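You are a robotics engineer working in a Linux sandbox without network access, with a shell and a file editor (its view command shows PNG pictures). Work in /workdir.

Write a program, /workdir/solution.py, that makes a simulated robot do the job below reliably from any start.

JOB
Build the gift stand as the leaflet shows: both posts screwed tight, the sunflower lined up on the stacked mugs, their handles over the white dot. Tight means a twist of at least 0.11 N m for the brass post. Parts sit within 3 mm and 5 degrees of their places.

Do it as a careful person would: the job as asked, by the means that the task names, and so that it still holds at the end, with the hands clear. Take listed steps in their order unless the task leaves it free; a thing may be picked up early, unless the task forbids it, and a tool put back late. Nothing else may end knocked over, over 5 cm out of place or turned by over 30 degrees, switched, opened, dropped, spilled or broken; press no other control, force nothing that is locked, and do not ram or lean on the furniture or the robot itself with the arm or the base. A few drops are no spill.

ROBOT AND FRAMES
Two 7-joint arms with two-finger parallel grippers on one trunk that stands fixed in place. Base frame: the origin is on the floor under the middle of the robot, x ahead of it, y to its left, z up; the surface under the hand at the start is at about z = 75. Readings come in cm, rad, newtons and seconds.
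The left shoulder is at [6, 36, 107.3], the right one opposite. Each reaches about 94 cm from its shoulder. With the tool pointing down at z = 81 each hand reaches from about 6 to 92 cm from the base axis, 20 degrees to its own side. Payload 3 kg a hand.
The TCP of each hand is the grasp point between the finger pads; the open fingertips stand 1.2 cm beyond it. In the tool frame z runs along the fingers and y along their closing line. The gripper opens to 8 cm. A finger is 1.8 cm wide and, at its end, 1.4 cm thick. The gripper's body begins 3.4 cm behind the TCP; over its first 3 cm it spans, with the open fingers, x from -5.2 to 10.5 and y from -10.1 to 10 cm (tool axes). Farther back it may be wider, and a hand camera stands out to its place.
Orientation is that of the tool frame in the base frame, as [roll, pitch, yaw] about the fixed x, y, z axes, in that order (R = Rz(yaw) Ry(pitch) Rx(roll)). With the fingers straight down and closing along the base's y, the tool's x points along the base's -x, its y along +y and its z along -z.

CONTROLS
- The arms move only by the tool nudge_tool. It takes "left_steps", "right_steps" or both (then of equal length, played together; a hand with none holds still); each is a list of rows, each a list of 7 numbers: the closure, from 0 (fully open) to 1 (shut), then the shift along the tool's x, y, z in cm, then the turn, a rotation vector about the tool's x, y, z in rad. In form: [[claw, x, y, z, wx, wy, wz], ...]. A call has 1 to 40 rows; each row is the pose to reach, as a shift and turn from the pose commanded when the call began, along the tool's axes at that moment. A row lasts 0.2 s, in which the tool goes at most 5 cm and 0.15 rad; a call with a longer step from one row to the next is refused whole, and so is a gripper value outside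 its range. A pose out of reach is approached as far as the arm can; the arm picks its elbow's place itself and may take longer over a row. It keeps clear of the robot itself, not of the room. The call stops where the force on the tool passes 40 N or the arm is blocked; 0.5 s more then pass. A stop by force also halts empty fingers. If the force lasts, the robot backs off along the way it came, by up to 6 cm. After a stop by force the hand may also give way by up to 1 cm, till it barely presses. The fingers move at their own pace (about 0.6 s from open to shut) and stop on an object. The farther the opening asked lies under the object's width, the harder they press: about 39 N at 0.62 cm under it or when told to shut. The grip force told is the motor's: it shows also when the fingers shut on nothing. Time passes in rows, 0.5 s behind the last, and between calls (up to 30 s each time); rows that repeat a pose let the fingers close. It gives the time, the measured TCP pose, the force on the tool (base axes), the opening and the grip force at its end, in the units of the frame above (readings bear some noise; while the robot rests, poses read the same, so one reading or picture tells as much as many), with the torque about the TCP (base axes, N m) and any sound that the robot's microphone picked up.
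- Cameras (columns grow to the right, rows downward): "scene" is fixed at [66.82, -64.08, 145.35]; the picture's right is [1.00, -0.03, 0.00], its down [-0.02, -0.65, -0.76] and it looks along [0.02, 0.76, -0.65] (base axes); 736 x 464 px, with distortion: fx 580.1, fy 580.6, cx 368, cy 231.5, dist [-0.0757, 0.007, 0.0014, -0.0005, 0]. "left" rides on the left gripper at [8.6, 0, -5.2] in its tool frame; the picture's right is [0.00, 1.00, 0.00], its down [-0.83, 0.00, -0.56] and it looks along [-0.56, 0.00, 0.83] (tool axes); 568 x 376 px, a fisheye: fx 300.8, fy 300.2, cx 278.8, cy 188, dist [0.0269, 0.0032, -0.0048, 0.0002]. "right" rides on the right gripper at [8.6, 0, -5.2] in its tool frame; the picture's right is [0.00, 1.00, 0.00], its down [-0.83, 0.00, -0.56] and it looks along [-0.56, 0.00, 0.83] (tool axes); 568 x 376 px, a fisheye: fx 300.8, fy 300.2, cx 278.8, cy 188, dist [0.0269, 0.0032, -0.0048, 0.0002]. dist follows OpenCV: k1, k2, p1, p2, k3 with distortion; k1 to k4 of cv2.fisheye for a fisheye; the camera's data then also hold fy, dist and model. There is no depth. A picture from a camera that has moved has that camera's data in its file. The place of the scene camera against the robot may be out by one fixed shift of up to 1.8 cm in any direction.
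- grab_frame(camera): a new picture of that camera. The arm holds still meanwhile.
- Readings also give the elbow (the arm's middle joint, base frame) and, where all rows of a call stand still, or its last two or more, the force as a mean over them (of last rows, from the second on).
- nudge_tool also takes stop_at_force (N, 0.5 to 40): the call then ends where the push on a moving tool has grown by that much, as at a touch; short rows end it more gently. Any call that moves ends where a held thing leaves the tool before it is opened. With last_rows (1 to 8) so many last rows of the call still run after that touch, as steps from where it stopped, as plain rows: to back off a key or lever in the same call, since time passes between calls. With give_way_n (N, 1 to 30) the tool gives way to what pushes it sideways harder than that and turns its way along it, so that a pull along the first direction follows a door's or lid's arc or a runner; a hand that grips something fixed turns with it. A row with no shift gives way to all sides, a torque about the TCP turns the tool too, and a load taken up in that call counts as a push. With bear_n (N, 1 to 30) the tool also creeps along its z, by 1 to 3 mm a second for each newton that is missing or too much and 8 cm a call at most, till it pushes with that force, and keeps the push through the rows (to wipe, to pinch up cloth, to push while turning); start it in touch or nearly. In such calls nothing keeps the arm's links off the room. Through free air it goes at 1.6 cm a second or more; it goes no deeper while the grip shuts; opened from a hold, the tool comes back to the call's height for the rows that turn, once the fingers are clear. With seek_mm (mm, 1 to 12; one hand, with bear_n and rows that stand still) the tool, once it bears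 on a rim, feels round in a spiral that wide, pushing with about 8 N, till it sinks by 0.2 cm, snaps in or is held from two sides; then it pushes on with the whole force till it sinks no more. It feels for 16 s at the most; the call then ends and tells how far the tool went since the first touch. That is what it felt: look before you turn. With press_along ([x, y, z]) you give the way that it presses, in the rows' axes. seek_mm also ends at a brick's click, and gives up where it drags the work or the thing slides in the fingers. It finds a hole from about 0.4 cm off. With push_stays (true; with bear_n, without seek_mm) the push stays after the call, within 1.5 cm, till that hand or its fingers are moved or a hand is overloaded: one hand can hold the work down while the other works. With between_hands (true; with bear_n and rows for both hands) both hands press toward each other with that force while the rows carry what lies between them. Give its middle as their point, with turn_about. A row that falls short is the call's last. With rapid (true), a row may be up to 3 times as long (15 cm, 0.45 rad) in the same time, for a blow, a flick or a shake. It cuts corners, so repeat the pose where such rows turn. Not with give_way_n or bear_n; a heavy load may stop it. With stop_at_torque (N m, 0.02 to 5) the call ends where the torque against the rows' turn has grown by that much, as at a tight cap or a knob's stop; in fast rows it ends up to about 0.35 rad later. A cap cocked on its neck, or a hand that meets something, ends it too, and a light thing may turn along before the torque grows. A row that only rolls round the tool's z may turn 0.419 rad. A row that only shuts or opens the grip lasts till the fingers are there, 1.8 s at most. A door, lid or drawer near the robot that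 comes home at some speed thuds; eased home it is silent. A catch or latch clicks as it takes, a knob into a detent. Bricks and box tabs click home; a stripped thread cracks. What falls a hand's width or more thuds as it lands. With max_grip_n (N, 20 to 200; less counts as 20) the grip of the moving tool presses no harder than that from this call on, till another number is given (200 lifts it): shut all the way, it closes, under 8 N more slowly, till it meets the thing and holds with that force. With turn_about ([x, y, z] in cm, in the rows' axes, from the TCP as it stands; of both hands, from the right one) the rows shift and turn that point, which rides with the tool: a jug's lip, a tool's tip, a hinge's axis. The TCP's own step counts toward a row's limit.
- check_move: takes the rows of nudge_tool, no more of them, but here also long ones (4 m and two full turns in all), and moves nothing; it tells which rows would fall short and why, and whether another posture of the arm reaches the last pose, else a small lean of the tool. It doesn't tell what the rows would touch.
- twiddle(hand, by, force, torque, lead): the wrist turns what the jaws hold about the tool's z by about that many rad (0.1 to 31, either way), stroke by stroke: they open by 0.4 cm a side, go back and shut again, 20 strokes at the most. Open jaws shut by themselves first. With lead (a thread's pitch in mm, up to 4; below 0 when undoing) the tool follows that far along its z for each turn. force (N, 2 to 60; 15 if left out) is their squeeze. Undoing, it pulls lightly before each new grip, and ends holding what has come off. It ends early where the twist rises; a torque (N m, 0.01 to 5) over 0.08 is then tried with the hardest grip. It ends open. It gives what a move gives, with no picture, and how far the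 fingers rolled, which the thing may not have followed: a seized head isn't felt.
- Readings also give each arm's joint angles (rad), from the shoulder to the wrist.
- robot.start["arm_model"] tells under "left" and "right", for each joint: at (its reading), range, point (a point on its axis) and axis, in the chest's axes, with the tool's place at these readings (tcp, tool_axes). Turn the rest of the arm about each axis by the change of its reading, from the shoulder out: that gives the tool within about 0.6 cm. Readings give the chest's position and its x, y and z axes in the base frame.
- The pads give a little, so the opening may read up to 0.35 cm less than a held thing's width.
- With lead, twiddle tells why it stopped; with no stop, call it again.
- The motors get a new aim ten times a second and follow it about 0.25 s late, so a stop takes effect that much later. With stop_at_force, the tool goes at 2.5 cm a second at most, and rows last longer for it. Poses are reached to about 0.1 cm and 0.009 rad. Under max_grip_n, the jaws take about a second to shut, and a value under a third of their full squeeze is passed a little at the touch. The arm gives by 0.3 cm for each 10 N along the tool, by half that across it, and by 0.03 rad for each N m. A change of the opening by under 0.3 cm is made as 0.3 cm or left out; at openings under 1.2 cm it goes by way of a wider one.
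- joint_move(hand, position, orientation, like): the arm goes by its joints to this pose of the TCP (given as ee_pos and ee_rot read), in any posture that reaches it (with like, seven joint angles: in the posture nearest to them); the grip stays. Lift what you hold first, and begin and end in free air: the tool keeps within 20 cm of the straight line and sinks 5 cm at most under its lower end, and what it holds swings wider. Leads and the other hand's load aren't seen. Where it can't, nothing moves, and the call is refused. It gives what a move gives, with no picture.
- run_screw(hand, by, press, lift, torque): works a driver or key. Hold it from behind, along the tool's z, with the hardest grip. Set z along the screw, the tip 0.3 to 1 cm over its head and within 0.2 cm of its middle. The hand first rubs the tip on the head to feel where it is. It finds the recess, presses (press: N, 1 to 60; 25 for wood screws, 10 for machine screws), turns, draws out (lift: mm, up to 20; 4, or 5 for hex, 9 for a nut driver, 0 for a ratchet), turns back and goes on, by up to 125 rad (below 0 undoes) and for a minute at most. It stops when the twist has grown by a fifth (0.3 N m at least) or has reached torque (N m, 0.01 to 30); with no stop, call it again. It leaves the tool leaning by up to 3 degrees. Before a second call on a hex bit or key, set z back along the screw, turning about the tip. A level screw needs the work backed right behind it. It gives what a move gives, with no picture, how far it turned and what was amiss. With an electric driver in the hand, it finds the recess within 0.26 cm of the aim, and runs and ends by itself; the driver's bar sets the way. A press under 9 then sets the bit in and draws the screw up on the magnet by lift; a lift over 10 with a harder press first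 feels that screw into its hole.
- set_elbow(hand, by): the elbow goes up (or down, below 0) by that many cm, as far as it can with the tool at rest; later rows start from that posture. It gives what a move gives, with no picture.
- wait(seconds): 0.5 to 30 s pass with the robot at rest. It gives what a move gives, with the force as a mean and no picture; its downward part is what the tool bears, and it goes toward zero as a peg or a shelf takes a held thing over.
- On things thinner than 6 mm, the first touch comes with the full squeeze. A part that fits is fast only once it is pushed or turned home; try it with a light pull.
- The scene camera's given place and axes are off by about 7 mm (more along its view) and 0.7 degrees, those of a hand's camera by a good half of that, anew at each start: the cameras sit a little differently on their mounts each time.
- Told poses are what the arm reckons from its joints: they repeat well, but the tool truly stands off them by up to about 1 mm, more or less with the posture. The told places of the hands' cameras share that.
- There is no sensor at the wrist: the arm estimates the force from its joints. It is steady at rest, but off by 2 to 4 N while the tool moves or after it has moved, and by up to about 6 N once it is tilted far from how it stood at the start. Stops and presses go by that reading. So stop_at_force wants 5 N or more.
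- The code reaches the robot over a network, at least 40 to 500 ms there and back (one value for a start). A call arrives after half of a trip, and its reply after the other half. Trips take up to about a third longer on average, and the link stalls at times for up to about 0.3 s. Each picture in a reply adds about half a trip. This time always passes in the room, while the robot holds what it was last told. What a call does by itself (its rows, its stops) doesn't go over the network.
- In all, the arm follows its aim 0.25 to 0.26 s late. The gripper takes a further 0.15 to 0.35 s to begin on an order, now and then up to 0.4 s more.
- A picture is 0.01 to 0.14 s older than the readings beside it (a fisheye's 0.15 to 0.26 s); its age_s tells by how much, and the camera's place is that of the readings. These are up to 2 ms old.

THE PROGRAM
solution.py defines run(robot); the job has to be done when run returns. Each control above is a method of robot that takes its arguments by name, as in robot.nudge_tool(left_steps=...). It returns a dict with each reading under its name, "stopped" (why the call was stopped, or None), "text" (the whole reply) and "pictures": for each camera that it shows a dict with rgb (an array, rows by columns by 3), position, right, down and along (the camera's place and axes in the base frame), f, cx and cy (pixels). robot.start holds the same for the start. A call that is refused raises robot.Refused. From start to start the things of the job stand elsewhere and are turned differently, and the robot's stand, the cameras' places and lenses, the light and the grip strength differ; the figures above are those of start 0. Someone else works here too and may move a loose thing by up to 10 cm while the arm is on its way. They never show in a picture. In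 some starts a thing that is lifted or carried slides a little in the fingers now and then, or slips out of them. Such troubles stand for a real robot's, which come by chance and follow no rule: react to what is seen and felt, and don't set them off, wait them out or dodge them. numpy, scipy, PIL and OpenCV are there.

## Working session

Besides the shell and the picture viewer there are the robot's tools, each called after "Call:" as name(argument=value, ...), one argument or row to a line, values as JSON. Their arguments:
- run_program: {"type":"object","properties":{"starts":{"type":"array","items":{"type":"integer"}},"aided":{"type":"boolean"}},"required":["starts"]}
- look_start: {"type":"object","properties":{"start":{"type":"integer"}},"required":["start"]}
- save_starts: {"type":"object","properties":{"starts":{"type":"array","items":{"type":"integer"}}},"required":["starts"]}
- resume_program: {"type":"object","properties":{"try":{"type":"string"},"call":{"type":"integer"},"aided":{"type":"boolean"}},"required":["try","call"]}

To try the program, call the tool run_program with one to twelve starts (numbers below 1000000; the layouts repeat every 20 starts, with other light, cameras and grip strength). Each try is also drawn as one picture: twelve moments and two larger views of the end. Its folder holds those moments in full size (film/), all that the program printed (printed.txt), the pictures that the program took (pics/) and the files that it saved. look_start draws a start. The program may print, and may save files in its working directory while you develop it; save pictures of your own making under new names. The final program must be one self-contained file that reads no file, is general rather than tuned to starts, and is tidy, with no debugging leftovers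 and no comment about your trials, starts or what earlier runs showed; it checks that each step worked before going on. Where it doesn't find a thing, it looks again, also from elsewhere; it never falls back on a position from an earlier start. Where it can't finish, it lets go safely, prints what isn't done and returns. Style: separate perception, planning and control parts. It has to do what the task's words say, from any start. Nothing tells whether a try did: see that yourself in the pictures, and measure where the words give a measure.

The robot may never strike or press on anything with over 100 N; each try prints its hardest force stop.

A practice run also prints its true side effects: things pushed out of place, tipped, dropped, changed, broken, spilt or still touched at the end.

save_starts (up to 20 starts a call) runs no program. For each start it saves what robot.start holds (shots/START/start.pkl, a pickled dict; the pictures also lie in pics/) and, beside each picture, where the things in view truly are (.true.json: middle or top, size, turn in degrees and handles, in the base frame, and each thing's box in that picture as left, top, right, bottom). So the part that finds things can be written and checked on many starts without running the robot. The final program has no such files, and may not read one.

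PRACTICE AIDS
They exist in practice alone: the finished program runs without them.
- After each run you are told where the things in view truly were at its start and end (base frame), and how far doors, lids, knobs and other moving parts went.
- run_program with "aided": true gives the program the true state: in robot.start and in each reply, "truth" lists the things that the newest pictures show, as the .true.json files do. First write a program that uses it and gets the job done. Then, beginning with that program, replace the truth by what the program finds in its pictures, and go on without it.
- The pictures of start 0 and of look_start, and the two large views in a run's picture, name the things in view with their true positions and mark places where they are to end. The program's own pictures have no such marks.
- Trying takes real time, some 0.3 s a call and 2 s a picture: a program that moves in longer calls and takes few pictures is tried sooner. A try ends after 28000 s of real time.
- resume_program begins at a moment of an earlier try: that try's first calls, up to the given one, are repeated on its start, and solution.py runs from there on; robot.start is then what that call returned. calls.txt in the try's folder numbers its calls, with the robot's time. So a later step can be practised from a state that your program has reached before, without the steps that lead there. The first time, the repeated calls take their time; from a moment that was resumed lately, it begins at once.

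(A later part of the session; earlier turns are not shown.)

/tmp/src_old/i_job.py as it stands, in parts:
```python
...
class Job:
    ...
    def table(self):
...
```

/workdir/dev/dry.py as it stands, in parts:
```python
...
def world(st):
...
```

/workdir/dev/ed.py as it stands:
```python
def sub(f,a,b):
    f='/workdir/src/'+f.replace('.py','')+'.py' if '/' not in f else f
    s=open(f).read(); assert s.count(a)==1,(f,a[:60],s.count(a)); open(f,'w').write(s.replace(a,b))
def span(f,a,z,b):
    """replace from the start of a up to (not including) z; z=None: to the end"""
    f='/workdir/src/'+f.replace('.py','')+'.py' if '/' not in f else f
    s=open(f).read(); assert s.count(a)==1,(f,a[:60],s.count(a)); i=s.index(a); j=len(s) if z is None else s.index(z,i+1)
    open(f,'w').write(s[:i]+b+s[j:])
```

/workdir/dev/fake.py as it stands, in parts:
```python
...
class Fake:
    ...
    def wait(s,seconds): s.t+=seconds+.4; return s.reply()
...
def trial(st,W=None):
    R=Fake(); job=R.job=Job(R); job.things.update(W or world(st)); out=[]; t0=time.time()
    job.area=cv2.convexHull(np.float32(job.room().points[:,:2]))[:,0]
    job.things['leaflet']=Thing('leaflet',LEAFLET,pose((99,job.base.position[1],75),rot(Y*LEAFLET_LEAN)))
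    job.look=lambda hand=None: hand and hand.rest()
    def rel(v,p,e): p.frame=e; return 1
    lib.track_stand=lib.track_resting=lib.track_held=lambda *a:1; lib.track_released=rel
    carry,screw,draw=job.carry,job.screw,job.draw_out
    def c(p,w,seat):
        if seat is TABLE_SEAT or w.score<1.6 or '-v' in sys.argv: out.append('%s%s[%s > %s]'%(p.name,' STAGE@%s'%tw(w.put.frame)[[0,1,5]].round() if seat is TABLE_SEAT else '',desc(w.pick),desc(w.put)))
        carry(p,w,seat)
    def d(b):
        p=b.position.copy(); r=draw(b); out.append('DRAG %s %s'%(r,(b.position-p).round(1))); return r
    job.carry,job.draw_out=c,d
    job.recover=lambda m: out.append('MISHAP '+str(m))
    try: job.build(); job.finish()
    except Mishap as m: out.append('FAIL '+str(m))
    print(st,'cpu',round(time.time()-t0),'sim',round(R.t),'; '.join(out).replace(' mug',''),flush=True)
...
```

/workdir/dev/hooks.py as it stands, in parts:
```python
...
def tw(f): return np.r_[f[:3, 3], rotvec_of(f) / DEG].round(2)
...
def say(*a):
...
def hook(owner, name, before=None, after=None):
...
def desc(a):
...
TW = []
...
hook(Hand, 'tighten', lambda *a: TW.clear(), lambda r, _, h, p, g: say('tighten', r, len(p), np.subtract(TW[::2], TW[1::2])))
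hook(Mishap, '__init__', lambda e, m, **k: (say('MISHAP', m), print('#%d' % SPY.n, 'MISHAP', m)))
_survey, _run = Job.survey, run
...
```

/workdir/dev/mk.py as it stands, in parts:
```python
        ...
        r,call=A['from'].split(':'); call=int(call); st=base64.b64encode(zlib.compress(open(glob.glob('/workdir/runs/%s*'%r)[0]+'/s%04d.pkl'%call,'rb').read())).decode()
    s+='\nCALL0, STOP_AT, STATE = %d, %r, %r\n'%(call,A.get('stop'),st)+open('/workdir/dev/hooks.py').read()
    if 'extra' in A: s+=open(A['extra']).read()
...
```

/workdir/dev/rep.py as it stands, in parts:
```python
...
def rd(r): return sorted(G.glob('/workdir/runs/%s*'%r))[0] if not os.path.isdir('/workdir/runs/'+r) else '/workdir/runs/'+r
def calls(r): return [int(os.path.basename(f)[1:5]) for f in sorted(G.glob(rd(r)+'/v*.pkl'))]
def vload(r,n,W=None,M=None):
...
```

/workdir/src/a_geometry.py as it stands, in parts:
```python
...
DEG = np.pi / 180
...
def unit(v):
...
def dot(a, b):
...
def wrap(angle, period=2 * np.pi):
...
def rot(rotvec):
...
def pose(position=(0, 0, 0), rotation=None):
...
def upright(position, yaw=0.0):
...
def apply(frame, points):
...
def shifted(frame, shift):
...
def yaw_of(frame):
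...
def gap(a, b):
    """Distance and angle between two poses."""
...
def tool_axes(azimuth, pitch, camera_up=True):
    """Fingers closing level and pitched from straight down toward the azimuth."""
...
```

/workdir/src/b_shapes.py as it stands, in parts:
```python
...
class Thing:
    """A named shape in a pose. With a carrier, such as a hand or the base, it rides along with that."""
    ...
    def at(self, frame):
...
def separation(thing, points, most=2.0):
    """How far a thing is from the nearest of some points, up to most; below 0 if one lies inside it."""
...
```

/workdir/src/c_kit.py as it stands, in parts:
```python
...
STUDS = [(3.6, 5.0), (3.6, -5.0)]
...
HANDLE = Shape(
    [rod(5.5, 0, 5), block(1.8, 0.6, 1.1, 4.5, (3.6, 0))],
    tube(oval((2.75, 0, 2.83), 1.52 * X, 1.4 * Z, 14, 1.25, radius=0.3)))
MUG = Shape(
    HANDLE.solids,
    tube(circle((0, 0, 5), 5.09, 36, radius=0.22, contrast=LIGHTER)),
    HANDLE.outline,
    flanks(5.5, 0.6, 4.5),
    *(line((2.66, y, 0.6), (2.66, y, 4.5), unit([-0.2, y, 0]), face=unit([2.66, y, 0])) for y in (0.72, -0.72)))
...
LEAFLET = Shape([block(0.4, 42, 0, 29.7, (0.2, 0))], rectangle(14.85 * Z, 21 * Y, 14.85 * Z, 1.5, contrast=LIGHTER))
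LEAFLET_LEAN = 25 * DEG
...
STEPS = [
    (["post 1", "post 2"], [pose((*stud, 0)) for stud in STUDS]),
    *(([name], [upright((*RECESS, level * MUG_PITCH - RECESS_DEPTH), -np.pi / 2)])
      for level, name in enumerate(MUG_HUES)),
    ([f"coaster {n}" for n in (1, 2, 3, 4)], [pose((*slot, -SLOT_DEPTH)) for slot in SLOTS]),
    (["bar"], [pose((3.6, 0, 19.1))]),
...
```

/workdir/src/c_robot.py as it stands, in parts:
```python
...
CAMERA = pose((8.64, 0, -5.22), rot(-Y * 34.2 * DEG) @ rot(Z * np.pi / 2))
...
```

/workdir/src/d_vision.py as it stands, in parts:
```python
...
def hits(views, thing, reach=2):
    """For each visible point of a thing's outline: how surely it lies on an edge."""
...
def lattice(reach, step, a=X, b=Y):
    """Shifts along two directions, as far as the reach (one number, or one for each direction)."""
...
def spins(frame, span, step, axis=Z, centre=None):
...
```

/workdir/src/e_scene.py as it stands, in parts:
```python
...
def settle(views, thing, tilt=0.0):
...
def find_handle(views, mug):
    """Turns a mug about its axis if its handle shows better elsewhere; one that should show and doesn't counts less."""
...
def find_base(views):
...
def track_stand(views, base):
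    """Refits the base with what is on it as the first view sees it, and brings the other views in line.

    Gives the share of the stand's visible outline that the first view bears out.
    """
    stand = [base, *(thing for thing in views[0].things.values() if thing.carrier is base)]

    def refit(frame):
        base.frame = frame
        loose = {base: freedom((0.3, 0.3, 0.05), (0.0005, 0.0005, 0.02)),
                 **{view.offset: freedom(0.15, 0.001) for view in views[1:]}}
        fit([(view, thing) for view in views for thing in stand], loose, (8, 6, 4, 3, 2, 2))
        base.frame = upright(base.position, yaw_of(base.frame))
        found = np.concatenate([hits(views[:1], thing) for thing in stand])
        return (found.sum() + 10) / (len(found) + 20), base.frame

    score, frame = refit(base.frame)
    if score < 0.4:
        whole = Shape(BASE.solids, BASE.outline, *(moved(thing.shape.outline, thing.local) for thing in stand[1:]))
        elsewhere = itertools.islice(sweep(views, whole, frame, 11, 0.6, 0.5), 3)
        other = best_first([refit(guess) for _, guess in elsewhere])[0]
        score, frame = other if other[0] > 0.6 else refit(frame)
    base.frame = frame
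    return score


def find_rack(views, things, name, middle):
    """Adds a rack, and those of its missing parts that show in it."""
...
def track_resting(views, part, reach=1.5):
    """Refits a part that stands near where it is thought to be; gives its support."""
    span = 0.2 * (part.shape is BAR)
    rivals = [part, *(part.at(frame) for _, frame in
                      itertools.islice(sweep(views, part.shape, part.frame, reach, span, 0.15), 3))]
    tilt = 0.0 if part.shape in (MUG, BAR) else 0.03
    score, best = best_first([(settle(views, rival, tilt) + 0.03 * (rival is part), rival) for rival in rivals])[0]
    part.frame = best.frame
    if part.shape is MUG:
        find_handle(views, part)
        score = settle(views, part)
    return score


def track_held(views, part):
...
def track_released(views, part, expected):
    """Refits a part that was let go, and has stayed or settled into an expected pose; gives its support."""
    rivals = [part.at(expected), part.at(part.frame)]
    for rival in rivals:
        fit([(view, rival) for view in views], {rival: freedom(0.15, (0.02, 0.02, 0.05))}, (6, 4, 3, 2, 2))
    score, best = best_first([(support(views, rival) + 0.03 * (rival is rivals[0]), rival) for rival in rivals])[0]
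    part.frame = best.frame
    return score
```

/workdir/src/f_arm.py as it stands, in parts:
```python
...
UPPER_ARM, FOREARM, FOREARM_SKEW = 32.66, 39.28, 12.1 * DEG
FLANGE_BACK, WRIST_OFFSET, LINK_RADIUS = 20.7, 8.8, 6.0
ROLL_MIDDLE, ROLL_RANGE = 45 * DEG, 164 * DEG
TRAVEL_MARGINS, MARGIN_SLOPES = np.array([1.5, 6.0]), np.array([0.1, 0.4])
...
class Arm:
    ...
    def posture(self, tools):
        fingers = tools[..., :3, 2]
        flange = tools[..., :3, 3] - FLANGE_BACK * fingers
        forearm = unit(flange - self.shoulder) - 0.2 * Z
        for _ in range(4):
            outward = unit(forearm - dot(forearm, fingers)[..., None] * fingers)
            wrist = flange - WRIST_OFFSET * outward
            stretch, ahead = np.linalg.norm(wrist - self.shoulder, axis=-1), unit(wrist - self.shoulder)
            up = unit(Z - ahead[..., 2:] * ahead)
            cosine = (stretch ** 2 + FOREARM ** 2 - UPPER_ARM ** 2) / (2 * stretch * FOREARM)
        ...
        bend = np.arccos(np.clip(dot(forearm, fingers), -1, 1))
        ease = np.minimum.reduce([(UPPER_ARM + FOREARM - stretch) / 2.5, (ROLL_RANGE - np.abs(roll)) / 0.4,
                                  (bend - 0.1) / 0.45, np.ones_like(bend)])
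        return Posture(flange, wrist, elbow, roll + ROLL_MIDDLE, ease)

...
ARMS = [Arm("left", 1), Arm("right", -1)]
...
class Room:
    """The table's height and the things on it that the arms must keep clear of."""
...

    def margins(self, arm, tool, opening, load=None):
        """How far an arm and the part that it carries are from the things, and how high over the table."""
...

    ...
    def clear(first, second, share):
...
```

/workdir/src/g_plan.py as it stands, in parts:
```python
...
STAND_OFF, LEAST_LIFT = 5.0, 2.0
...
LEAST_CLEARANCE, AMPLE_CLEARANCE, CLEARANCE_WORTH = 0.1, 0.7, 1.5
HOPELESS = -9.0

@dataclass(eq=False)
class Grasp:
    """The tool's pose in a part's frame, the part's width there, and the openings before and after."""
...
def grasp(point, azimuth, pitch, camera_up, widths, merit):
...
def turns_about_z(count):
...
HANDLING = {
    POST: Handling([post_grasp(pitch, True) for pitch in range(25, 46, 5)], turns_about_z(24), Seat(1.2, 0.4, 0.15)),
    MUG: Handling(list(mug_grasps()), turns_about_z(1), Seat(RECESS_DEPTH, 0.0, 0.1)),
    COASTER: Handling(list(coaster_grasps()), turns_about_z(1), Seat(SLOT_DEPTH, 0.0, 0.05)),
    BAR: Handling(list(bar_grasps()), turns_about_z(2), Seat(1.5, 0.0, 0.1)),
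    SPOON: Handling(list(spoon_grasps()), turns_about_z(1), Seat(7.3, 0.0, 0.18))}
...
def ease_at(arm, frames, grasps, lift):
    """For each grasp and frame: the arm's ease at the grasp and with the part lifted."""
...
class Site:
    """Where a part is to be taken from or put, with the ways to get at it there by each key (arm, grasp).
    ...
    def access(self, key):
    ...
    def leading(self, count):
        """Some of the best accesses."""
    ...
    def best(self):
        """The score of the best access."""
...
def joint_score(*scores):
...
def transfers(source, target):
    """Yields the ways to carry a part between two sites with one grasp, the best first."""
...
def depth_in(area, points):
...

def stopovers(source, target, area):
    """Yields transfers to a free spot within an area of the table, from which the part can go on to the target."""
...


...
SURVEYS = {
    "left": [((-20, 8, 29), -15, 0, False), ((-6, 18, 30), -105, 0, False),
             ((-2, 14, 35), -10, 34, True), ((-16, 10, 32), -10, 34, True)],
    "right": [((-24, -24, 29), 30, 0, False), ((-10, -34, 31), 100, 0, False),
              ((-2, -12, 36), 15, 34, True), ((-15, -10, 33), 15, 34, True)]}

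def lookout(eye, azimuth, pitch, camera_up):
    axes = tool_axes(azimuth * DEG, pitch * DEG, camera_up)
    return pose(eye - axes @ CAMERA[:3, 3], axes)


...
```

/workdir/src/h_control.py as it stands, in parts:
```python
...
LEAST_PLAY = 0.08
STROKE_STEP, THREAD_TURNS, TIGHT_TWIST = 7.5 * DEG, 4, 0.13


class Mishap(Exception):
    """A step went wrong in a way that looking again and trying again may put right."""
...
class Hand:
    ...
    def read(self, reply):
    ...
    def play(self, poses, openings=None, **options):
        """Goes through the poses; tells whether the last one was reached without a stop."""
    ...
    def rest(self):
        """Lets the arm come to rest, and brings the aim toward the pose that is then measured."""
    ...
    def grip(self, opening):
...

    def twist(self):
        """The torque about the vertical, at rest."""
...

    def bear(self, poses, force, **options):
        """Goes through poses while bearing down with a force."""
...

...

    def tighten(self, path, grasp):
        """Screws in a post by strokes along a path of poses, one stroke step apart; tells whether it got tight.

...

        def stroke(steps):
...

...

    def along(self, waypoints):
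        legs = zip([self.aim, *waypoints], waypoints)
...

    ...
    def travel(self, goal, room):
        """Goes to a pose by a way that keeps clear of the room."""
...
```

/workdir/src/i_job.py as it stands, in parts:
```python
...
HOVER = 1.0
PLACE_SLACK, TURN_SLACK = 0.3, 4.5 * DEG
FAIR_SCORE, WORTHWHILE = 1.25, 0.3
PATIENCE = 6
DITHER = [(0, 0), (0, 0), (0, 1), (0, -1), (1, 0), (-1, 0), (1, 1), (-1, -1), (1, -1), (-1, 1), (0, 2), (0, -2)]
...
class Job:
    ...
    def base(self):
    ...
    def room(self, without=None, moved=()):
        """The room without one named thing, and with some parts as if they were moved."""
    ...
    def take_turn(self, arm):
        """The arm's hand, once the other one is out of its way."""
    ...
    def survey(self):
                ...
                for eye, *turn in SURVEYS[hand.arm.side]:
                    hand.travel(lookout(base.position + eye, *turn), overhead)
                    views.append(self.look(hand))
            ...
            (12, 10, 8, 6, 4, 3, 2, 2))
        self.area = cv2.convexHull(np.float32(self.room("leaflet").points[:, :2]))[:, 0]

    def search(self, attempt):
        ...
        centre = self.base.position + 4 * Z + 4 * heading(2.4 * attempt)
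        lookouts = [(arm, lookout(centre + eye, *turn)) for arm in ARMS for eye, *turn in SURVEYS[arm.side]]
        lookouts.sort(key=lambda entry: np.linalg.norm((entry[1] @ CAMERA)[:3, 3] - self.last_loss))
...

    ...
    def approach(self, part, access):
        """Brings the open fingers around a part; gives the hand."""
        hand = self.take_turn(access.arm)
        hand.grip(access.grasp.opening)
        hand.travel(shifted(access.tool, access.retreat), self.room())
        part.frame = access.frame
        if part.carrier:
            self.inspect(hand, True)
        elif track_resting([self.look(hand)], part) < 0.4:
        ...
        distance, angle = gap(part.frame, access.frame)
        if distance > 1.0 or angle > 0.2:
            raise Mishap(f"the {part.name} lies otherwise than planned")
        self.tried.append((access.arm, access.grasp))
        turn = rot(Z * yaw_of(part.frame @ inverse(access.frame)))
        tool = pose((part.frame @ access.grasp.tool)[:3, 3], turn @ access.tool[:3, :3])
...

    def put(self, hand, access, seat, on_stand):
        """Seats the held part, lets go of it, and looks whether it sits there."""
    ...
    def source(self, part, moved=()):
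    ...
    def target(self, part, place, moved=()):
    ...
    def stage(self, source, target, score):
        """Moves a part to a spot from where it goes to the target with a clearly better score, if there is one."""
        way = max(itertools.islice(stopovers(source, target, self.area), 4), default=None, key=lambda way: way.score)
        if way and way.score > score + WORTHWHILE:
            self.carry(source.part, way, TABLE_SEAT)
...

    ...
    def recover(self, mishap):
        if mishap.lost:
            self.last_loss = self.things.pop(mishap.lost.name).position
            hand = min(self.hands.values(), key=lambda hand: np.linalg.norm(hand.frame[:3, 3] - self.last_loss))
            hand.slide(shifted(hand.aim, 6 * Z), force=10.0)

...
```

View /workdir/v/a.png

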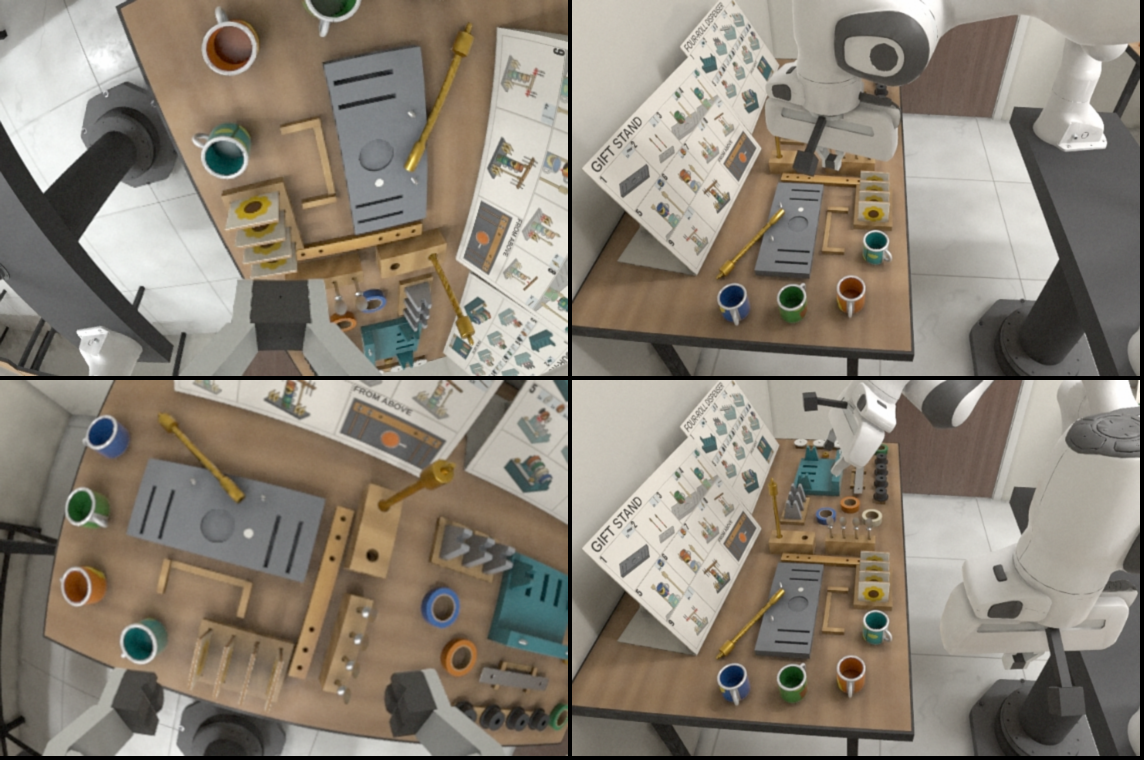

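```bash
cd /workdir && grep -h "mug" runs/026_start0/log.txt | cut -c1-170 | sed -n 5,16p;  grep -h "teal\|MISH\|lower" runs/026_start10/log.txt | cut -c1-170 | sed -n 6,22p; cat > dev/hand.py <<'E'
# evidence for the handle at the true yaw and the best elsewhere, in close views
from rep import *
def ev(vs,name,f): h=hits(vs,Thing(name,HANDLE,f),3); return np.sum(h-.55),len(h)
for r in sys.argv[1:]:
  log=open(rd(r)+'/log.txt').read().split('\n'); cs=calls(r); last=None
  for l in log:
    w=l.split()
    if len(w)>4 and w[2] in('resting','held') and w[4]=='mug':
      n=int(w[0][1:]); name=w[3]+' mug'; vs=[vload(r,n-(w[2]=='held'))]; W=vs[0].things
      if w[2]=='held': vs.append(vload(r,n,W))
      yaw=float(l.split('yaw')[1].split()[0])*DEG; P=[float(x) for x in l.split('[')[1].split(']')[0].split()]
      f=upright(P[:3],yaw); W[name].frame=f
      o=max(((ev(vs,name,g),wrap(yaw_of(g)-yaw)/DEG) for g in spins(f,np.pi,.05) if gap(f,g)[1]>.3))
      key=(name,w[2],round(P[0]),round(yaw,1))
      if key!=last: print(r[-7:],n,w[2],w[3],'true %.1f/%d'%ev(vs,name,f),'other %.1f/%d at %.0f'%(*o[0],o[1]))
      last=key
E
./py dev/hand.py 026_start0 026_start2 026_start4 026_start10
```

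```text
#306 973s STEP green mug cpu 273
#306 973s approach green mug l az-91 p45U w7.2 s1.8
#315 1002s resting green mug 0.96 [ 78.88  27.19  75.03   0.     0.   169.32] moved [-0.04 -0.01  0.    0.    0.    0.34] TRUE [78.1, 27.3, 77.5] yaw 169.0 tilt 0 z [75.0
#319 1011s put green mug l az-3 p45U w7.2 s1.5 [  85.39    1.76   76.49   -0.     -0.   -102.83] w 6.88
#326 1026s held green mug 0.87 [  85.35    1.68   78.03   -0.29    0.31 -103.12] moved [ 0.09  0.01  0.01 -0.19  0.28 -0.27] TRUE [85.2, 0.9, 80.5] yaw -104.0 tilt 0 z [7
#333 1041s released green mug 0.97 off [ 0.05 -0.03 -0.02  0.28 -0.02 -0.21] TRUE [85.2, 0.9, 79.0] yaw -103.0 tilt 0 z [76.5, 81.5]
#333 1041s STEP teal mug cpu 290
#333 1041s approach teal mug l az-20 p60U w5.5 s1.9
#341 1041s STEP teal mug cpu 300
#341 1041s approach teal mug l az-20 p60U w5.5 s1.9
#349 1041s STEP teal mug cpu 308
#349 1041s approach teal mug l az-20 p60U w5.5 s1.9
#209 629s approach teal mug l az-66 p42U w5.5 s2.3
#216 652s resting teal mug 0.98 [ 62.36   6.42  74.95   0.     0.   164.1 ] moved [ 0.   -0.07  0.    0.    0.    0.51] TRUE [61.5, 6.6, 77.5] yaw 164.0 tilt 0 z [75.0, 8
#220 662s put teal mug l az39 p42U w5.5 s2.0 [ 80.98   3.53  80.95  -0.    -0.   -90.87] w 5.38
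#227 676s held teal mug 0.95 [ 80.92   3.56  82.45  -0.22   0.49 137.12] moved [  -0.05    0.09    0.03    0.45   -0.12 -131.77] TRUE [80.9, 2.9, 85.0] yaw -95.0 tilt 0 z
#227 676s MISHAP the left arm has no clear way
#227 676s put teal mug l az-66 p42U w5.5 s2.3 [ 62.26   6.38  74.95   0.08   0.05 164.05] w 5.31
#232 688s held teal mug 0.82 [  62.23    6.31   77.44    0.44   -0.51 -175.85] moved [-0.02  0.   -0.05  0.17  0.19 20.06] TRUE [62.6, 5.7, 80.0] yaw -68.0 tilt 0 z [77.5
#237 695s held teal mug 0.82 [ 62.23   6.39  77.46   0.56   0.46 169.91] moved [-0.01  0.01  0.    0.14  0.08  5.69] TRUE [62.3, 5.7, 80.0] yaw -88.0 tilt 1 z [77.5, 82.6
#242 702s held teal mug 0.85 [ 62.22   6.34  77.46  -0.07   0.3  164.17] moved [ 0.    0.01  0.    0.16 -0.04  0.19] TRUE [62.2, 5.6, 80.0] yaw -94.0 tilt 1 z [77.5, 82.6
#244 709s lower False dz 1.81 F [-0.8, 1.1, 4.2]
#248 712s held teal mug 0.87 [ 62.27   6.33  77.4   -0.05   0.39 164.33] moved [-0.    0.01  0.01  0.16  0.03  0.2 ] TRUE [62.3, 5.6, 80.0] yaw -94.0 tilt 1 z [77.4, 82.5
#250 720s lower False dz 1.80 F [-1.2, 1.6, 4.2]
#254 723s held teal mug 0.84 [ 62.27   6.32  77.34  -0.01   0.08 164.11] moved [-0.    0.01 -0.    0.15  0.05  0.19] TRUE [62.3, 5.6, 79.9] yaw -94.0 tilt 1 z [77.3, 82.5
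#256 731s lower False dz 1.80 F [-1.2, -0.2, 5.4]
#260 733s held teal mug 0.83 [ 62.32   6.34  77.39   0.19   0.27 164.37] moved [ 0.01  0.01  0.    0.15 -0.12  0.21] TRUE [62.4, 5.7, 79.9] yaw -94.0 tilt 1 z [77.3, 82.5
#262 741s lower False dz 1.83 F [0.0, 0.7, 4.6]
#266 744s held teal mug 0.85 [ 62.23   6.39  77.36   0.45   0.18 164.03] moved [ 0.01  0.01  0.01  0.16 -0.12  0.14] TRUE [62.3, 5.7, 79.9] yaw -95.0 tilt 1 z [77.3, 82.5
_start0 315 resting green true 2.9/14 other -1.3/17 at -83
_start0 326 held green true -2.1/8 other 0.0/0 at -43
_start2 193 resting green true 4.0/9 other -3.8/10 at 97
_start2 202 held green true -0.6/22 other 0.4/1 at 123
_start2 214 resting teal true 3.6/17 other -4.5/16 at 92
_start2 223 held teal true 1.6/12 other 0.0/0 at 178
_start2 235 resting blue true 7.6/17 other -6.9/15 at -86
_start2 246 held blue true 0.0/0 other 0.0/3 at -52
_start2 260 resting blue true 6.6/17 other -7.4/16 at -37
_start2 271 held blue true 0.0/0 other 1.2/13 at -138
_start4 184 resting green true 7.2/16 other -6.5/16 at 63
_start4 193 held green true 0.4/1 other 3.3/10 at -132
start10 193 resting green true 5.8/15 other -7.2/15 at 57
start10 202 held green true 0.0/0 other 1.3/3 at -103
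start10 216 resting teal true 6.6/17 other -3.2/16 at 69
start10 227 held teal true 0.4/1 other 3.9/12 at -129
start10 232 held teal true -1.1/2 other 1.3/3 at -23
start10 237 held teal true -0.5/10 other 2.2/5 at -103
start10 242 held teal true -0.2/4 other 1.8/4 at -103
start10 266 held teal true 0.9/2 other 1.8/4 at -100
```

```bash
cd /workdir && for r in 021_start0 022_start0 026_start0 026_start2 026_start4 026_start10; do grep -h "approach.*mug\|put .*mug\|placed.*mug\|released.*mug\|held.*mug" runs/$r/log.txt | sed -E 's/\[ *([-0-9.]+ +){5}([-0-9.]+) *\]/\2/g; s/TRUE \[[^]]*\]//; s/tilt.*//; s/ [0-9]+s / /; s/ mug//; s/ s[0-9.]+//' | awk '{printf "%s | ", $0} /placed|released/{print ""}' | cut -c1-330; echo; done | grep -v "^$" | head -20; grep -h "c1.00" runs/026_start10/log.txt | sed -n '/^#21[0-9]/p;/^#22[0-9]/p' | cut -c1-150
```

```text
#41 approach green l az-61 p30U w5.5 | #50 put green l az40 p30U w5.5 -89.96 | #56 held green 0.85 -90.26 moved -0.33  yaw -91.0  | #63 placed green off 0.19  yaw -90.0  | 
#63 approach teal l az50 p30U w5.5 | #72 put teal l az40 p30U w5.5 -89.87 | #77 held teal 0.85 -89.42 moved 0.26  yaw -90.0  | #84 placed teal off -0.27  yaw -91.0  | 
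#84 approach blue l az-2 p20D w5.5 | #93 put blue l az35 p20D w5.5 165. | #98 held blue 0.43 165.23 moved 0.28  yaw 64.0  | #105 placed blue off 0.83  yaw 64.0  | 
#105 approach blue l az-64 p30U w5.5 | #110 approach blue l az67 p30U w5.5 | #118 put blue l az-90 p30U w5.5 -90.01 | #123 held blue 0.78 -90.34 moved -0.09  yaw -91.0  | #130 placed blue off -0.19  yaw -90.0  | 
#130 approach orange l az-113 p30U w5.5 | #139 put orange l az-90 p30U w5.5 -89.95 | #144 held orange 0.76 -89.31 moved 0.68  yaw -89.0  | #151 placed orange off 0.32  yaw -90.0  | 
#85 approach green l az-61 p30D w5.5 | #95 put green l az41 p30D w5.5 -89.31 | #100 held green 0.62 -89.61 moved -0.08  yaw -90.0  | #107 placed green off -0.59  yaw -90.0  | 
#107 approach teal l az40 p20D w5.5 | #116 put teal l az31 p20D w5.5 -89.27 | #121 held teal 0.65 -89.04 moved 0.19  yaw -89.0  | #128 placed teal off 0.05  yaw -89.0  | 
#128 approach blue l az-12 p20D w5.5 | #137 put blue l az25 p20D w5.5 165. | #142 held blue 0.34 164.92 moved 0.16  yaw 65.0  | #149 placed blue off -0.94  yaw 65.0  | 
#149 approach blue l az-66 p42U w5.5 | #154 approach blue l az-65 p10D w5.5 | #162 put blue l az20 p10D w5.5 150. | #167 held blue 0.68 149.55 moved -0.24  yaw 150.0  | #174 placed blue off -0.36  yaw 150.0  | 
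#174 approach blue l az-80 p42U w5.5 | #183 put blue l az41 p42U w5.5 -89.34 | #189 held blue 0.90 -89.27 moved -0.13  yaw -90.0  | #196 placed blue off -1.  yaw -90.0  | 
#196 approach orange l az-113 p20D w5.5 | #205 put orange l az-89 p20D w5.5 -89.35 | #210 held orange 0.66 -90.17 moved -0.46  yaw -90.0  | #217 placed orange off -1.04  yaw -89.0  | 
#306 approach green l az-91 p45U w7.2 | #319 put green l az-3 p45U w7.2 -102.83 w 6.88 | #326 held green 0.87 -103.12 moved -0.27  yaw -104.0  | #333 released green 0.97 off -0.21  yaw -103.0  | 
#333 approach teal l az-20 p60U w5.5 | #341 approach teal l az-20 p60U w5.5 | #349 approach teal l az-20 p60U w5.5 | #357 approach teal l az-20 p60U w5.5 | #365 approach teal l az-20 p60U w5.5 | #373 approach teal l az-20 p60U w5.5 | #381 approach teal l az-20 p60U w5.5 | 
#185 approach green l az-61 p52U w5.5 | #197 put green l az-51 p52U w5.5 -90.79 w 5.38 | #202 held green 0.87 -90.5 moved 0.14  yaw -91.0  | #209 released green 0.79 off -0.15  yaw -91.0  | 
#209 approach teal l az-46 p42U w5.5 | #218 put teal l az-41 p42U w5.5 -90.73 w 5.38 | #223 held teal 0.87 -89.95 moved 0.78  yaw -90.0  | #230 released teal 1.01 off -0.68  yaw -91.0  | 
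#230 approach blue l az-58 p42U w5.5 | #239 put blue l az25 p42U w5.5 165. w 5.38 | #246 held blue 0.92 165.24 moved -0.  yaw 165.0  | #253 released blue 1.00 off -0.18  yaw 165.0  | 
#253 approach blue l az-66 p42U w5.5 | #264 put blue l az39 p42U w5.5 -90.72 w 5.38 | #271 held blue 0.91 126.3 moved -143.23  yaw -91.0  | #271 put blue l az-66 p42U w5.5 164.7 w 5.38 | 
#177 approach green l az89 p42U w5.5 | #188 put green l az39 p42U w5.5 -90.61 w 5.38 | #193 held green 0.86 140.59 moved -129.07  yaw -90.0  | #193 put green l az88 p42U w5.5 -41.44 w 5.38 | 
#185 approach green l az75 p42U w5.5 | #197 put green l az39 p42U w5.5 -90.92 w 5.38 | #202 held green 0.90 -91.36 moved -0.24  yaw -91.0  | #209 released green 0.98 off -0.03  yaw -91.0  | 
#209 approach teal l az-66 p42U w5.5 | #220 put teal l az39 p42U w5.5 -90.87 w 5.38 | #227 held teal 0.95 137.12 moved -131.77  yaw -95.0  | #227 put teal l az-66 p42U w5.5 164.05 w 5.31 | #232 held teal 0.82 -175.85 moved 20.06  yaw -68.0  | #237 held teal 0.82 169.91 moved 5.69  yaw -88.0  | #242 held teal 0.85 164.17 moved 0.
#219 660s     l 1 c1.00  [62.19, 6.56, 79.09] F [0.1, -0.3, 2.2] T [0.17, -0.06, -0.22] w 5.38 
#220 662s     l 6 c1.00 {'stop_at_force': 15.0} [62.17, 6.5, 81.61] F [1.1, 1.4, -0.6] T [-0.04, -0.05, -0.37] w 5.38 
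#222 667s     l 17 c1.00  [64.24, 7.79, 85.27] F [-0.2, -0.1, -0.4] T [-0.06, -0.15, -0.21] w 5.31 
#223 671s     l 17 c1.00  [66.19, 8.85, 89.06] F [-2.0, -0.5, 0.9] T [-0.06, -0.28, -0.03] w 5.31 
#224 675s     l 15 c1.00  [80.68, 3.38, 86.57] F [-1.0, 1.4, 2.4] T [-0.29, 0.17, -0.29] w 5.31 
#229 686s     l 11 c1.00  [62.06, 6.04, 81.6] F [-1.2, 1.3, 2.3] T [-0.27, 0.15, -0.17] w 5.31 
```

```bash
cd /workdir && grep "check:" runs/026_start0/log.txt | sed -n '1p;$p' | cut -c1-420; grep -c "check:" runs/026_start*/log.txt; ./py - <<'E'
from rep import *
v=vload('026_start7',5); b=find_base([v]); print(tw(b.frame))
a=ARMS[0]
for e,*t in SURVEYS['left']:
    T=lookout(b.position+e,*t); p=a.posture(T); print(tw(T)[:3],p.ease,p.roll/DEG)
v=vload('026_start10',226); print([(t['centre'],t.get('tilt')) for t in v.truth if 'coaster' in t['name']])
print(tw(vload('026_start0',332).things['teal mug'].frame))
E
```

```text
#334 1041s check: left hand would fall short: row 10, 11 (row 10: joint 5 at its end (1 is at the shoulder); short by 1.5 cm and 0.035 rad; no clear posture reaches the last pose from here; it does with the tool turned by [0.122, -0.052, 0.227] rad about the base axes)
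#389 1041s check: left hand would fall short: row 12, 13 (row 12: joint 5 at its end (1 is at the shoulder); short by 1.3 cm and 0.035 rad; no clear posture reaches the last pose from here; it does with the tool turned by [0.122, -0.052, 0.227] rad about the base axes)
runs/026_start0/log.txt:56
runs/026_start1/log.txt:0
runs/026_start10/log.txt:0
runs/026_start2/log.txt:0
runs/026_start4/log.txt:0
runs/026_start7/log.txt:0
[82.12 15.53 77.    0.    0.   -0.04]
[ 70.46  21.29 100.78] 1.0 2.148498669194922
[ 73.88  25.18 101.78] 1.0 95.94687462452185
[ 75.94  30.27 102.84] 0.32788466115249654 195.64514121521646
[61.94 26.27 99.84] -0.2765245208018008 -125.33747518952829
[([63.2, 0.9, 78.9], 90), ([63.2, -2.4, 78.9], 90), ([63.2, -5.7, 78.9], 90), ([63.2, -9.0, 78.9], 90)]
[ 65.08  10.54  75.02   0.     0.   -80.29]
```

```bash
cd /workdir && cat > /tmp/e7.py <<'E'
import sys; sys.path.insert(0,'/workdir/dev')
from ed import *
sub('f_arm','''        ease = np.minimum.reduce([(UPPER_ARM + FOREARM - stretch) / 2.5, (ROLL_RANGE - np.abs(roll)) / 0.4,
                                  (bend - 0.1) / 0.45, np.ones_like(bend)])''','''        swivel = np.arccos(np.clip(dot(unit(np.cross(forearm, fingers)), np.cross(up, ahead)), -1, 1))
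        ease = np.minimum.reduce([(UPPER_ARM + FOREARM - stretch) / 2.5, (ROLL_RANGE - np.abs(roll)) / 0.4,
                                  (bend - 0.1) / 0.45, (SWIVEL_RANGE - swivel) / 0.4, np.ones_like(bend)])''')
sub('f_arm','ROLL_MIDDLE, ROLL_RANGE = 45 * DEG, 164 * DEG','ROLL_MIDDLE, ROLL_RANGE, SWIVEL_RANGE = 45 * DEG, 164 * DEG, 150 * DEG')
sub('g_plan','''def lookout(eye, azimuth, pitch, camera_up):
    axes = tool_axes(azimuth * DEG, pitch * DEG, camera_up)
    return pose(eye - axes @ CAMERA[:3, 3], axes)
''','''def lookout(arm, eye, azimuth, pitch, camera_up):
    """The tool pose that puts the camera at the eye, turned off the azimuth as far as the arm needs."""
    turns = [tool_axes((azimuth + off) * DEG, pitch * DEG, camera_up) for off in (0, 10, -10, 20, -20, 35, -35)]
    tools = [pose(eye - axes @ CAMERA[:3, 3], axes) for axes in turns]
    return max(tools, key=lambda tool: min(arm.posture(tool).ease, 0.3))
''')
sub('i_job','hand.travel(lookout(base.position + eye, *turn), overhead)','hand.travel(lookout(hand.arm, base.position + eye, *turn), overhead)')
sub('i_job','(arm, lookout(centre + eye, *turn))','(arm, lookout(arm, centre + eye, *turn))')
sub('e_scene','''    if part.shape is MUG:
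        find_handle(views, part)
    return score


def track_released''','''    return score


def track_released''')
sub('e_scene','''    part.frame = best.frame
    return score
''' if False else '''(rival is rivals[0]), rival) for rival in rivals])[0]
    part.frame = best.frame
''','''(rival is rivals[0]), rival) for rival in rivals])[0]
    part.frame = best.frame
    if part.shape is MUG:
        find_handle(views, part)
        settle(views, part)
''')
sub('i_job','''        hand = self.take_turn(access.arm)
        hand.grip(access.grasp.opening)
        hand.travel(shifted(access.tool, access.retreat), self.room())
        part.frame = access.frame
''','''        hand = self.take_turn(access.arm)
        self.tried.append((access.arm, access.grasp))
        hand.grip(access.grasp.opening)
        hand.travel(shifted(access.tool, access.retreat), self.room())
        part.frame = access.frame
''')
sub('i_job','''        if distance > 1.0 or angle > 0.2:
            raise Mishap(f"the {part.name} lies otherwise than planned")
        self.tried.append((access.arm, access.grasp))
''','''        if distance > 1.0 or angle > 0.2:
            self.tried.clear()
            raise Mishap(f"the {part.name} lies otherwise than planned")
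''')
sub('i_job','''        if mishap.lost:
''','''        if mishap.lost:
            self.tried.clear()
''')
sub('i_job','PLACE_SLACK, TURN_SLACK = 0.3, 4.5 * DEG','PLACE_SLACK, TURN_SLACK = 0.3, 3.5 * DEG')
sub('i_job','PATIENCE = 6','PATIENCE = 8')
# screwing: follow the post's axis by the push that it gives
span('h_control','    def twist(self):','    def bear(','''    def wrench(self):
        """The level force on the tool and the torque about the vertical, at rest."""
        self.read(self.robot.wait(seconds=0.5))
        return np.r_[self.force[:2], self.torque[2]]

''')
span('h_control','    def tighten(','    def along(','''    def stroke(self, path, steps, grasp):
        """Turns a post by some steps of a path and lets go; gives the push and the twist that it bore back."""
        behind = min(range(len(path)), key=lambda index: gap(path[index], self.aim)[1])
        shut = [*path[:steps + 1], path[steps]]
        done = self.play([*path[behind::-1], *shut], [grasp.release] * (behind + 1) + [0.0] * len(shut))
        if not done or abs(self.width - grasp.width) > 0.5:
            raise Mishap("a stroke on the post went wrong")
        held = self.wrench()
        self.grip(grasp.release)
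        return held - self.wrench()

    def tighten(self, path, grasp):
        """Screws in a post by strokes along a path of poses, a stroke step apart; tells whether it got tight.

        The path follows the post's push, so as to stay on its axis. Once the post is home, the fingers slip on it.
        """
        longest, felt = len(path) - 1, 0
        running = [longest] * round(THREAD_TURNS * 2 * np.pi / STROKE_STEP / longest)
        tightening = [max(2, min(longest, 8) - count % 4) for count in range(24)]
        for count, steps in enumerate(running + tightening, 1 - len(running)):
            *push, twist = self.stroke(path, steps, grasp)
            path = [shifted(tool, GIVE * np.r_[push, 0]) for tool in path]
            felt += count > 0 and twist > TIGHT_TWIST
            if felt >= 2 and count >= 3:
                return True
        return False

''')
sub('h_control','STROKE_STEP, THREAD_TURNS, TIGHT_TWIST = 7.5 * DEG, 4, 0.13\n','STROKE_STEP, THREAD_TURNS, TIGHT_TWIST = 7.5 * DEG, 4, 0.13\nGIVE = 0.02\n')
H='/workdir/dev/hooks.py'
span(H,'TW = []','hook(Mishap','''TW = []
hook(Hand, 'stroke', None, lambda r, _, h, *a: TW.append('%.1f,%.1f,%.2f' % tuple(r)))
hook(Hand, 'tighten', lambda *a: TW.clear(), lambda r, _, h, p, g: say('tighten', r, len(p), 'drift', (h.aim[:3, 3] - min(p, key=lambda t: gap(t, h.aim)[1])[:3, 3]), *TW))
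''')
E
./py /tmp/e7.py; cat > /tmp/p.py <<'E'
from dry import *
for az,p,P in ((-20,60,(65,10.5,79)),(-20,45,(65,10.5,79)),(-66,42,(62.3,6.4,79)),(0,30,(80,10,79)),(90,42,(78.9,24,79)),(-90,42,(78.9,24,79))):
    T=pose(P,tool_axes(az*DEG,p*DEG)); print(az,p,ARMS[0].posture(T).ease)
for st in (6,13):
  W=world(st); B=W['base'].frame; W['leaflet']=Thing('leaflet',LEAFLET,pose((99,B[1,3],75),rot(Y*LEAFLET_LEAN))); n='blue mug'; print(st,tw(W[n].frame),tw(W['green mug'].frame))
  for k in range(3):
    if k==1:
        for i,p in enumerate(STUDS): W['post %d'%(i+1)].frame=B@pose((*p,0))
    if k==2: W['green mug'].frame=B@STEPS[1][1][0]; W['teal mug'].frame=B@STEPS[2][1][0]
    s=Site(Room(75,[t for q,t in W.items() if q!=n]),W[n],True); print('  ',k,s.lift,round(s.best(),2),[desc(a) for a in s.leading(6)])
E
./py /tmp/p.py
```

```text
-20 60 -1.0470445226771696
-20 45 -0.7547240234048658
-66 42 0.7587362355744148
0 30 0.35610825646596894
90 42 0.7931686105914025
-90 42 1.0
6 [93.24 15.75 75.    0.    0.   86.  ] [ 71.3   24.49  75.     0.     0.   -54.  ]
   0 2.0 1.18 ['l az-4 p45U 1.2', 'l az-14 p45U 0.4', 'l az-44 p52U 0.3', 'l az6 p45U 1.0']
   1 2.0 0.29 ['l az-44 p52U 0.3']
   2 2.0 0.29 ['l az-44 p52U 0.3']
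13 [90.99 27.14 75.    0.    0.   33.  ] [  81.     28.99   75.     -0.     -0.   -111.  ]
   0 2.0 2.34 ['l az33 p42U 2.3', 'l az13 p30U 2.3', 'l az23 p30U 2.3', 'l az33 p52U 1.1', 'l az23 p42U 2.3', 'l az3 p30U 1.9']
   1 2.0 2.33 ['l az13 p30U 2.3', 'l az23 p30U 1.4', 'l az33 p42U 2.3', 'l az3 p30U 1.9', 'l az-7 p30U 2.0', 'l az33 p30U 2.1']
   2 2.0 2.33 ['l az13 p30U 2.3', 'l az23 p30U 1.4', 'l az33 p42U 2.3', 'l az3 p30U 2.2', 'l az-7 p30U 2.2', 'l az33 p30U 2.1']
```

```bash
cd /workdir && cat > /tmp/p.py <<'E'
from dry import *
for az,p,P in ((-46,42,(65.2,9.8,79)),(25,42,(63,13,79)),(-113,30,(67.6,23.9,79)),(50,30,(65,10.5,79))):
    T=pose(P,tool_axes(az*DEG,p*DEG)); print(az,p,ARMS[0].posture(T).ease)
st=6
W=world(st); B=W['base'].frame; n='blue mug'; area=cv2.convexHull(np.float32(Room(75,W.values()).points[:,:2]))[:,0]
W['leaflet']=Thing('leaflet',LEAFLET,pose((99,B[1,3],75),rot(Y*LEAFLET_LEAN)))
src=Site(Room(75,[t for q,t in W.items() if q!=n]),W[n],True)
for i,p in enumerate(STUDS): W['post %d'%(i+1)].frame=B@pose((*p,0))
tg=Site(Room(75,[t for q,t in W.items() if q!=n]),W[n].at(B@STEPS[3][1][0]),False,1.5)
print([desc(a) for a in tg.leading(30)])
t=time.time()
for w in itertools.islice(stopovers(src,tg,area),4): print(tw(w.put.frame),desc(w.pick),desc(w.put),w.score,time.time()-t)
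E
./py /tmp/p.py & timeout 400 ./py dev/fake.py 13 | cut -c1-500; wait;  ./py dev/top.py 6 13
```

```text
-46 42 0.3501864234242245
25 42 0.9710112727519069
-113 30 1.0
50 30 1.0
['l az30 p30U 1.5', 'l az40 p42U 2.0', 'r az-30 p42U 1.6', 'l az40 p52U 1.3', 'r az-30 p52U 1.6', 'r az30 p30U 1.4', 'l az50 p52U 1.1', 'l az-30 p30U 1.5', 'l az-30 p20D 1.2', 'l az30 p20D 1.2', 'r az30 p20D 1.2', 'r az-30 p30U 1.5', 'l az-50 p52U 1.0', 'l az30 p30D 1.1', 'r az50 p52U 0.9', 'l az-40 p42U 2.0', 'l az-30 p42U 1.2', 'l az-30 p52U 1.2', 'l az-40 p52U 1.9', 'r az40 p52U 0.9', 'l az40 p45U 0.9', 'r az-30 p52U 1.9', 'r az-30 p60U 1.9', 'r az-30 p45U 1.9', 'r az30 p30D 1.0', 'r az-10 p60U 0.9', 'r az-10 p52U 1.0', 'r az-10 p45U 1.8', 'l az10 p60U 1.8', 'r az-40 p52U 1.8']
13 cpu 368 sim 822 teal[l az-138 p0D 0.9 > l az90 p0D 1.9]; blue STAGE@[61. 13. 60.][l az-27 p45U 1.6 > l az-0 p45U 1.6]; MISHAP the left arm has no clear way; blue STAGE@[61. 13. 60.][l az-27 p52U 1.5 > l az0 p52U 1.6]; MISHAP the left arm has no clear way; blue STAGE@[61. 13. 60.][l az-27 p60U 1.6 > l az0 p60U 1.4]; MISHAP the left arm has no clear way; blue STAGE@[61. 13. 60.][l az-27 p52U 1.6 > l az0 p52U 1.3]; MISHAP the left arm has no clear way; blue STAGE@[61. 13. 90.][l az-57 p60U 1.2 >
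```

View /workdir/v/a.png

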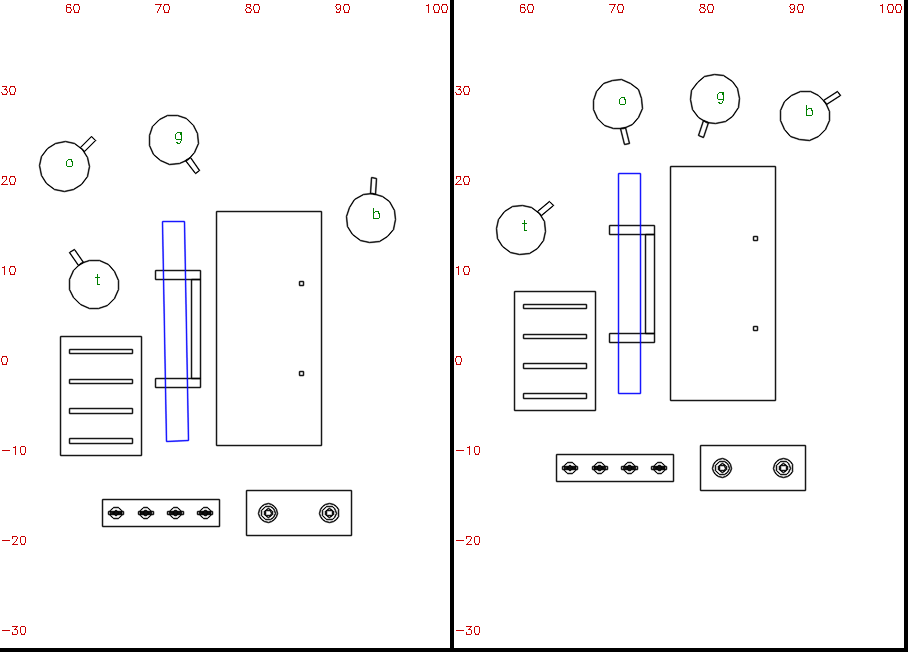

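```bash
cd /workdir && cat > /tmp/e8.py <<'E'
import sys; sys.path.insert(0,'/workdir/dev')
from ed import *
span('g_plan','def stopovers(','@dataclass\nclass Drag','''def free_spots(room, part, area):
    """Upright poses of a part on free table within an area, and how roomy each is."""
    low = room.points[room.points[:, 2] < room.table + 10] * (1, 1, 0)
    places = [np.r_[area.mean(0), 0] + shift for shift in lattice(0.7 * np.ptp(area, axis=0), 2.0)]
    spots = [part.at(pose(place + room.table * Z) @ turn)
             for place in places if depth_in(area, [place]) > 1.5 and np.linalg.norm(low - place, axis=1).min() > 2.5
             for turn in turns_about_z(24)[:24 // len(HANDLING[part.shape].symmetries)]]
    spots = [spot for spot in spots if depth_in(area, apply(spot.frame, part.shape.corners)) > -4]
    space = np.array([separation(spot, room.points, 5) for spot in spots])
    return np.array([spot.frame for spot in spots])[space > 1.3], space[space > 1.3]


def stopover(source, target, area):
    """The best transfer to a free spot in an area of the table, scored with the way on from there to the target."""
    part, symmetries = source.part, HANDLING[source.part.shape].symmetries
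    spots, space = free_spots(target.room, part, area)
    frames, ends = (spots[:, None] @ symmetries).reshape(-1, 4, 4), []
    for site in (source, target):
        hope = np.full(len(spots), HOPELESS)
        for end in site.leading(40):
            ease = ease_at(end.arm, frames, [end.grasp], LEAST_LIFT).reshape(len(spots), -1).max(1)
            score = np.minimum(end.score, CLEARANCE_WORTH + ease + end.grasp.merit) + 0.1 * ease
            hope = np.maximum(hope, np.where(ease > 0.2, score, HOPELESS))
        ends.append(hope)
    hopes, best = np.min(ends, 0) + 0.05 * (np.sum(ends, 0) + space), None
    for _ in range(40):
        index = np.argmax(hopes)
        if hopes[index] < -5 or best and best.score > hopes[index] - 0.6:
            break
        spot = part.at(spots[index])
        alike = np.linalg.norm((spots - spots[index])[:, :2, (0, 3)] * (8, 1), axis=(1, 2)) < 4.5
        hopes[alike], hopes[index] = hopes[alike] - 0.15, HOPELESS
        onward = next(transfers(Site(target.room, spot, True), target), None)
        there = onward and next(transfers(source, Site(source.room, spot, False)), None)
        if there and not (best and best.score > joint_score(there.score, onward.score)):
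            best = replace(there, score=joint_score(there.score, onward.score))
    return best


''')
sub('i_job','''        way = max(itertools.islice(stopovers(source, target, self.area), 4), default=None, key=lambda way: way.score)
''','''        way = stopover(source, target, self.area)
''')
sub('i_job','''        self.area = cv2.convexHull(np.float32(self.room("leaflet").points[:, :2]))[:, 0]
''','''        self.area = self.room().area()
''')
sub('f_arm','''    def margins(self''','''    def area(self):
        """The polygon that the things' feet span, which is surely table."""
        return cv2.convexHull(np.float32(self.points[self.points[:, 2] < self.table + 1, :2]))[:, 0]

    def margins(self''')
F='/workdir/dev/fake.py'
sub(F,'''    job.area=cv2.convexHull(np.float32(job.room().points[:,:2]))[:,0]\n''','')
sub(F,'''    job.look=''','''    job.area=job.room().area(); job.look=''')
E
./py /tmp/e8.py; timeout 570 ./py dev/fake.py 6 16 10| cut -c1-700 & timeout 570 ./py dev/fake.py 13 0 | cut -c1-700; wait
```

```text
13 cpu 71 sim 1082 teal STAGE@[ 60.  15. 180.][r az-8 p30U 2.4 > r az130 p30U 2.4]; blue STAGE@[60. 15. 75.][l az33 p30U 2.1 > l az75 p30U 2.4]; spoon 2[l az0 p35D 1.9 > l az0 p35D 1.4]
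0 cpu 69 sim 1012 blue STAGE@[ 80.  26. -90.][l az35 p30U 2.4 > l az-80 p30U 2.4]; spoon 4[r az0 p25D 1.8 > r az0 p25D 1.4]
6 cpu 65 sim 1022 blue STAGE@[85. 23. 15.][l az-4 p45U 1.2 > l az-75 p45U 1.7]; spoon 4[r az0 p25D 1.8 > r az0 p25D 1.4]
16 cpu 97 sim 1082 green[l az8 p20D 1.7 > l az-30 p20D 1.5]; blue STAGE@[ 60.  11. 120.][l az-12 p45U 1.0 > l az20 p45U 1.0]; bar STAGE@[ 66.  17. 135.][r az172 p10D 1.5 > r az45 p10D 2.3]; spoon 4[r az0 p25D 1.8 > r az0 p25D 1.4]
10 cpu 66 sim 1015 bar STAGE@[ 67.  17. 135.][r az-171 p15U 1.2 > r az45 p15U 2.4]; spoon 4[r az0 p25D 1.8 > r az0 p25D 1.4]
```

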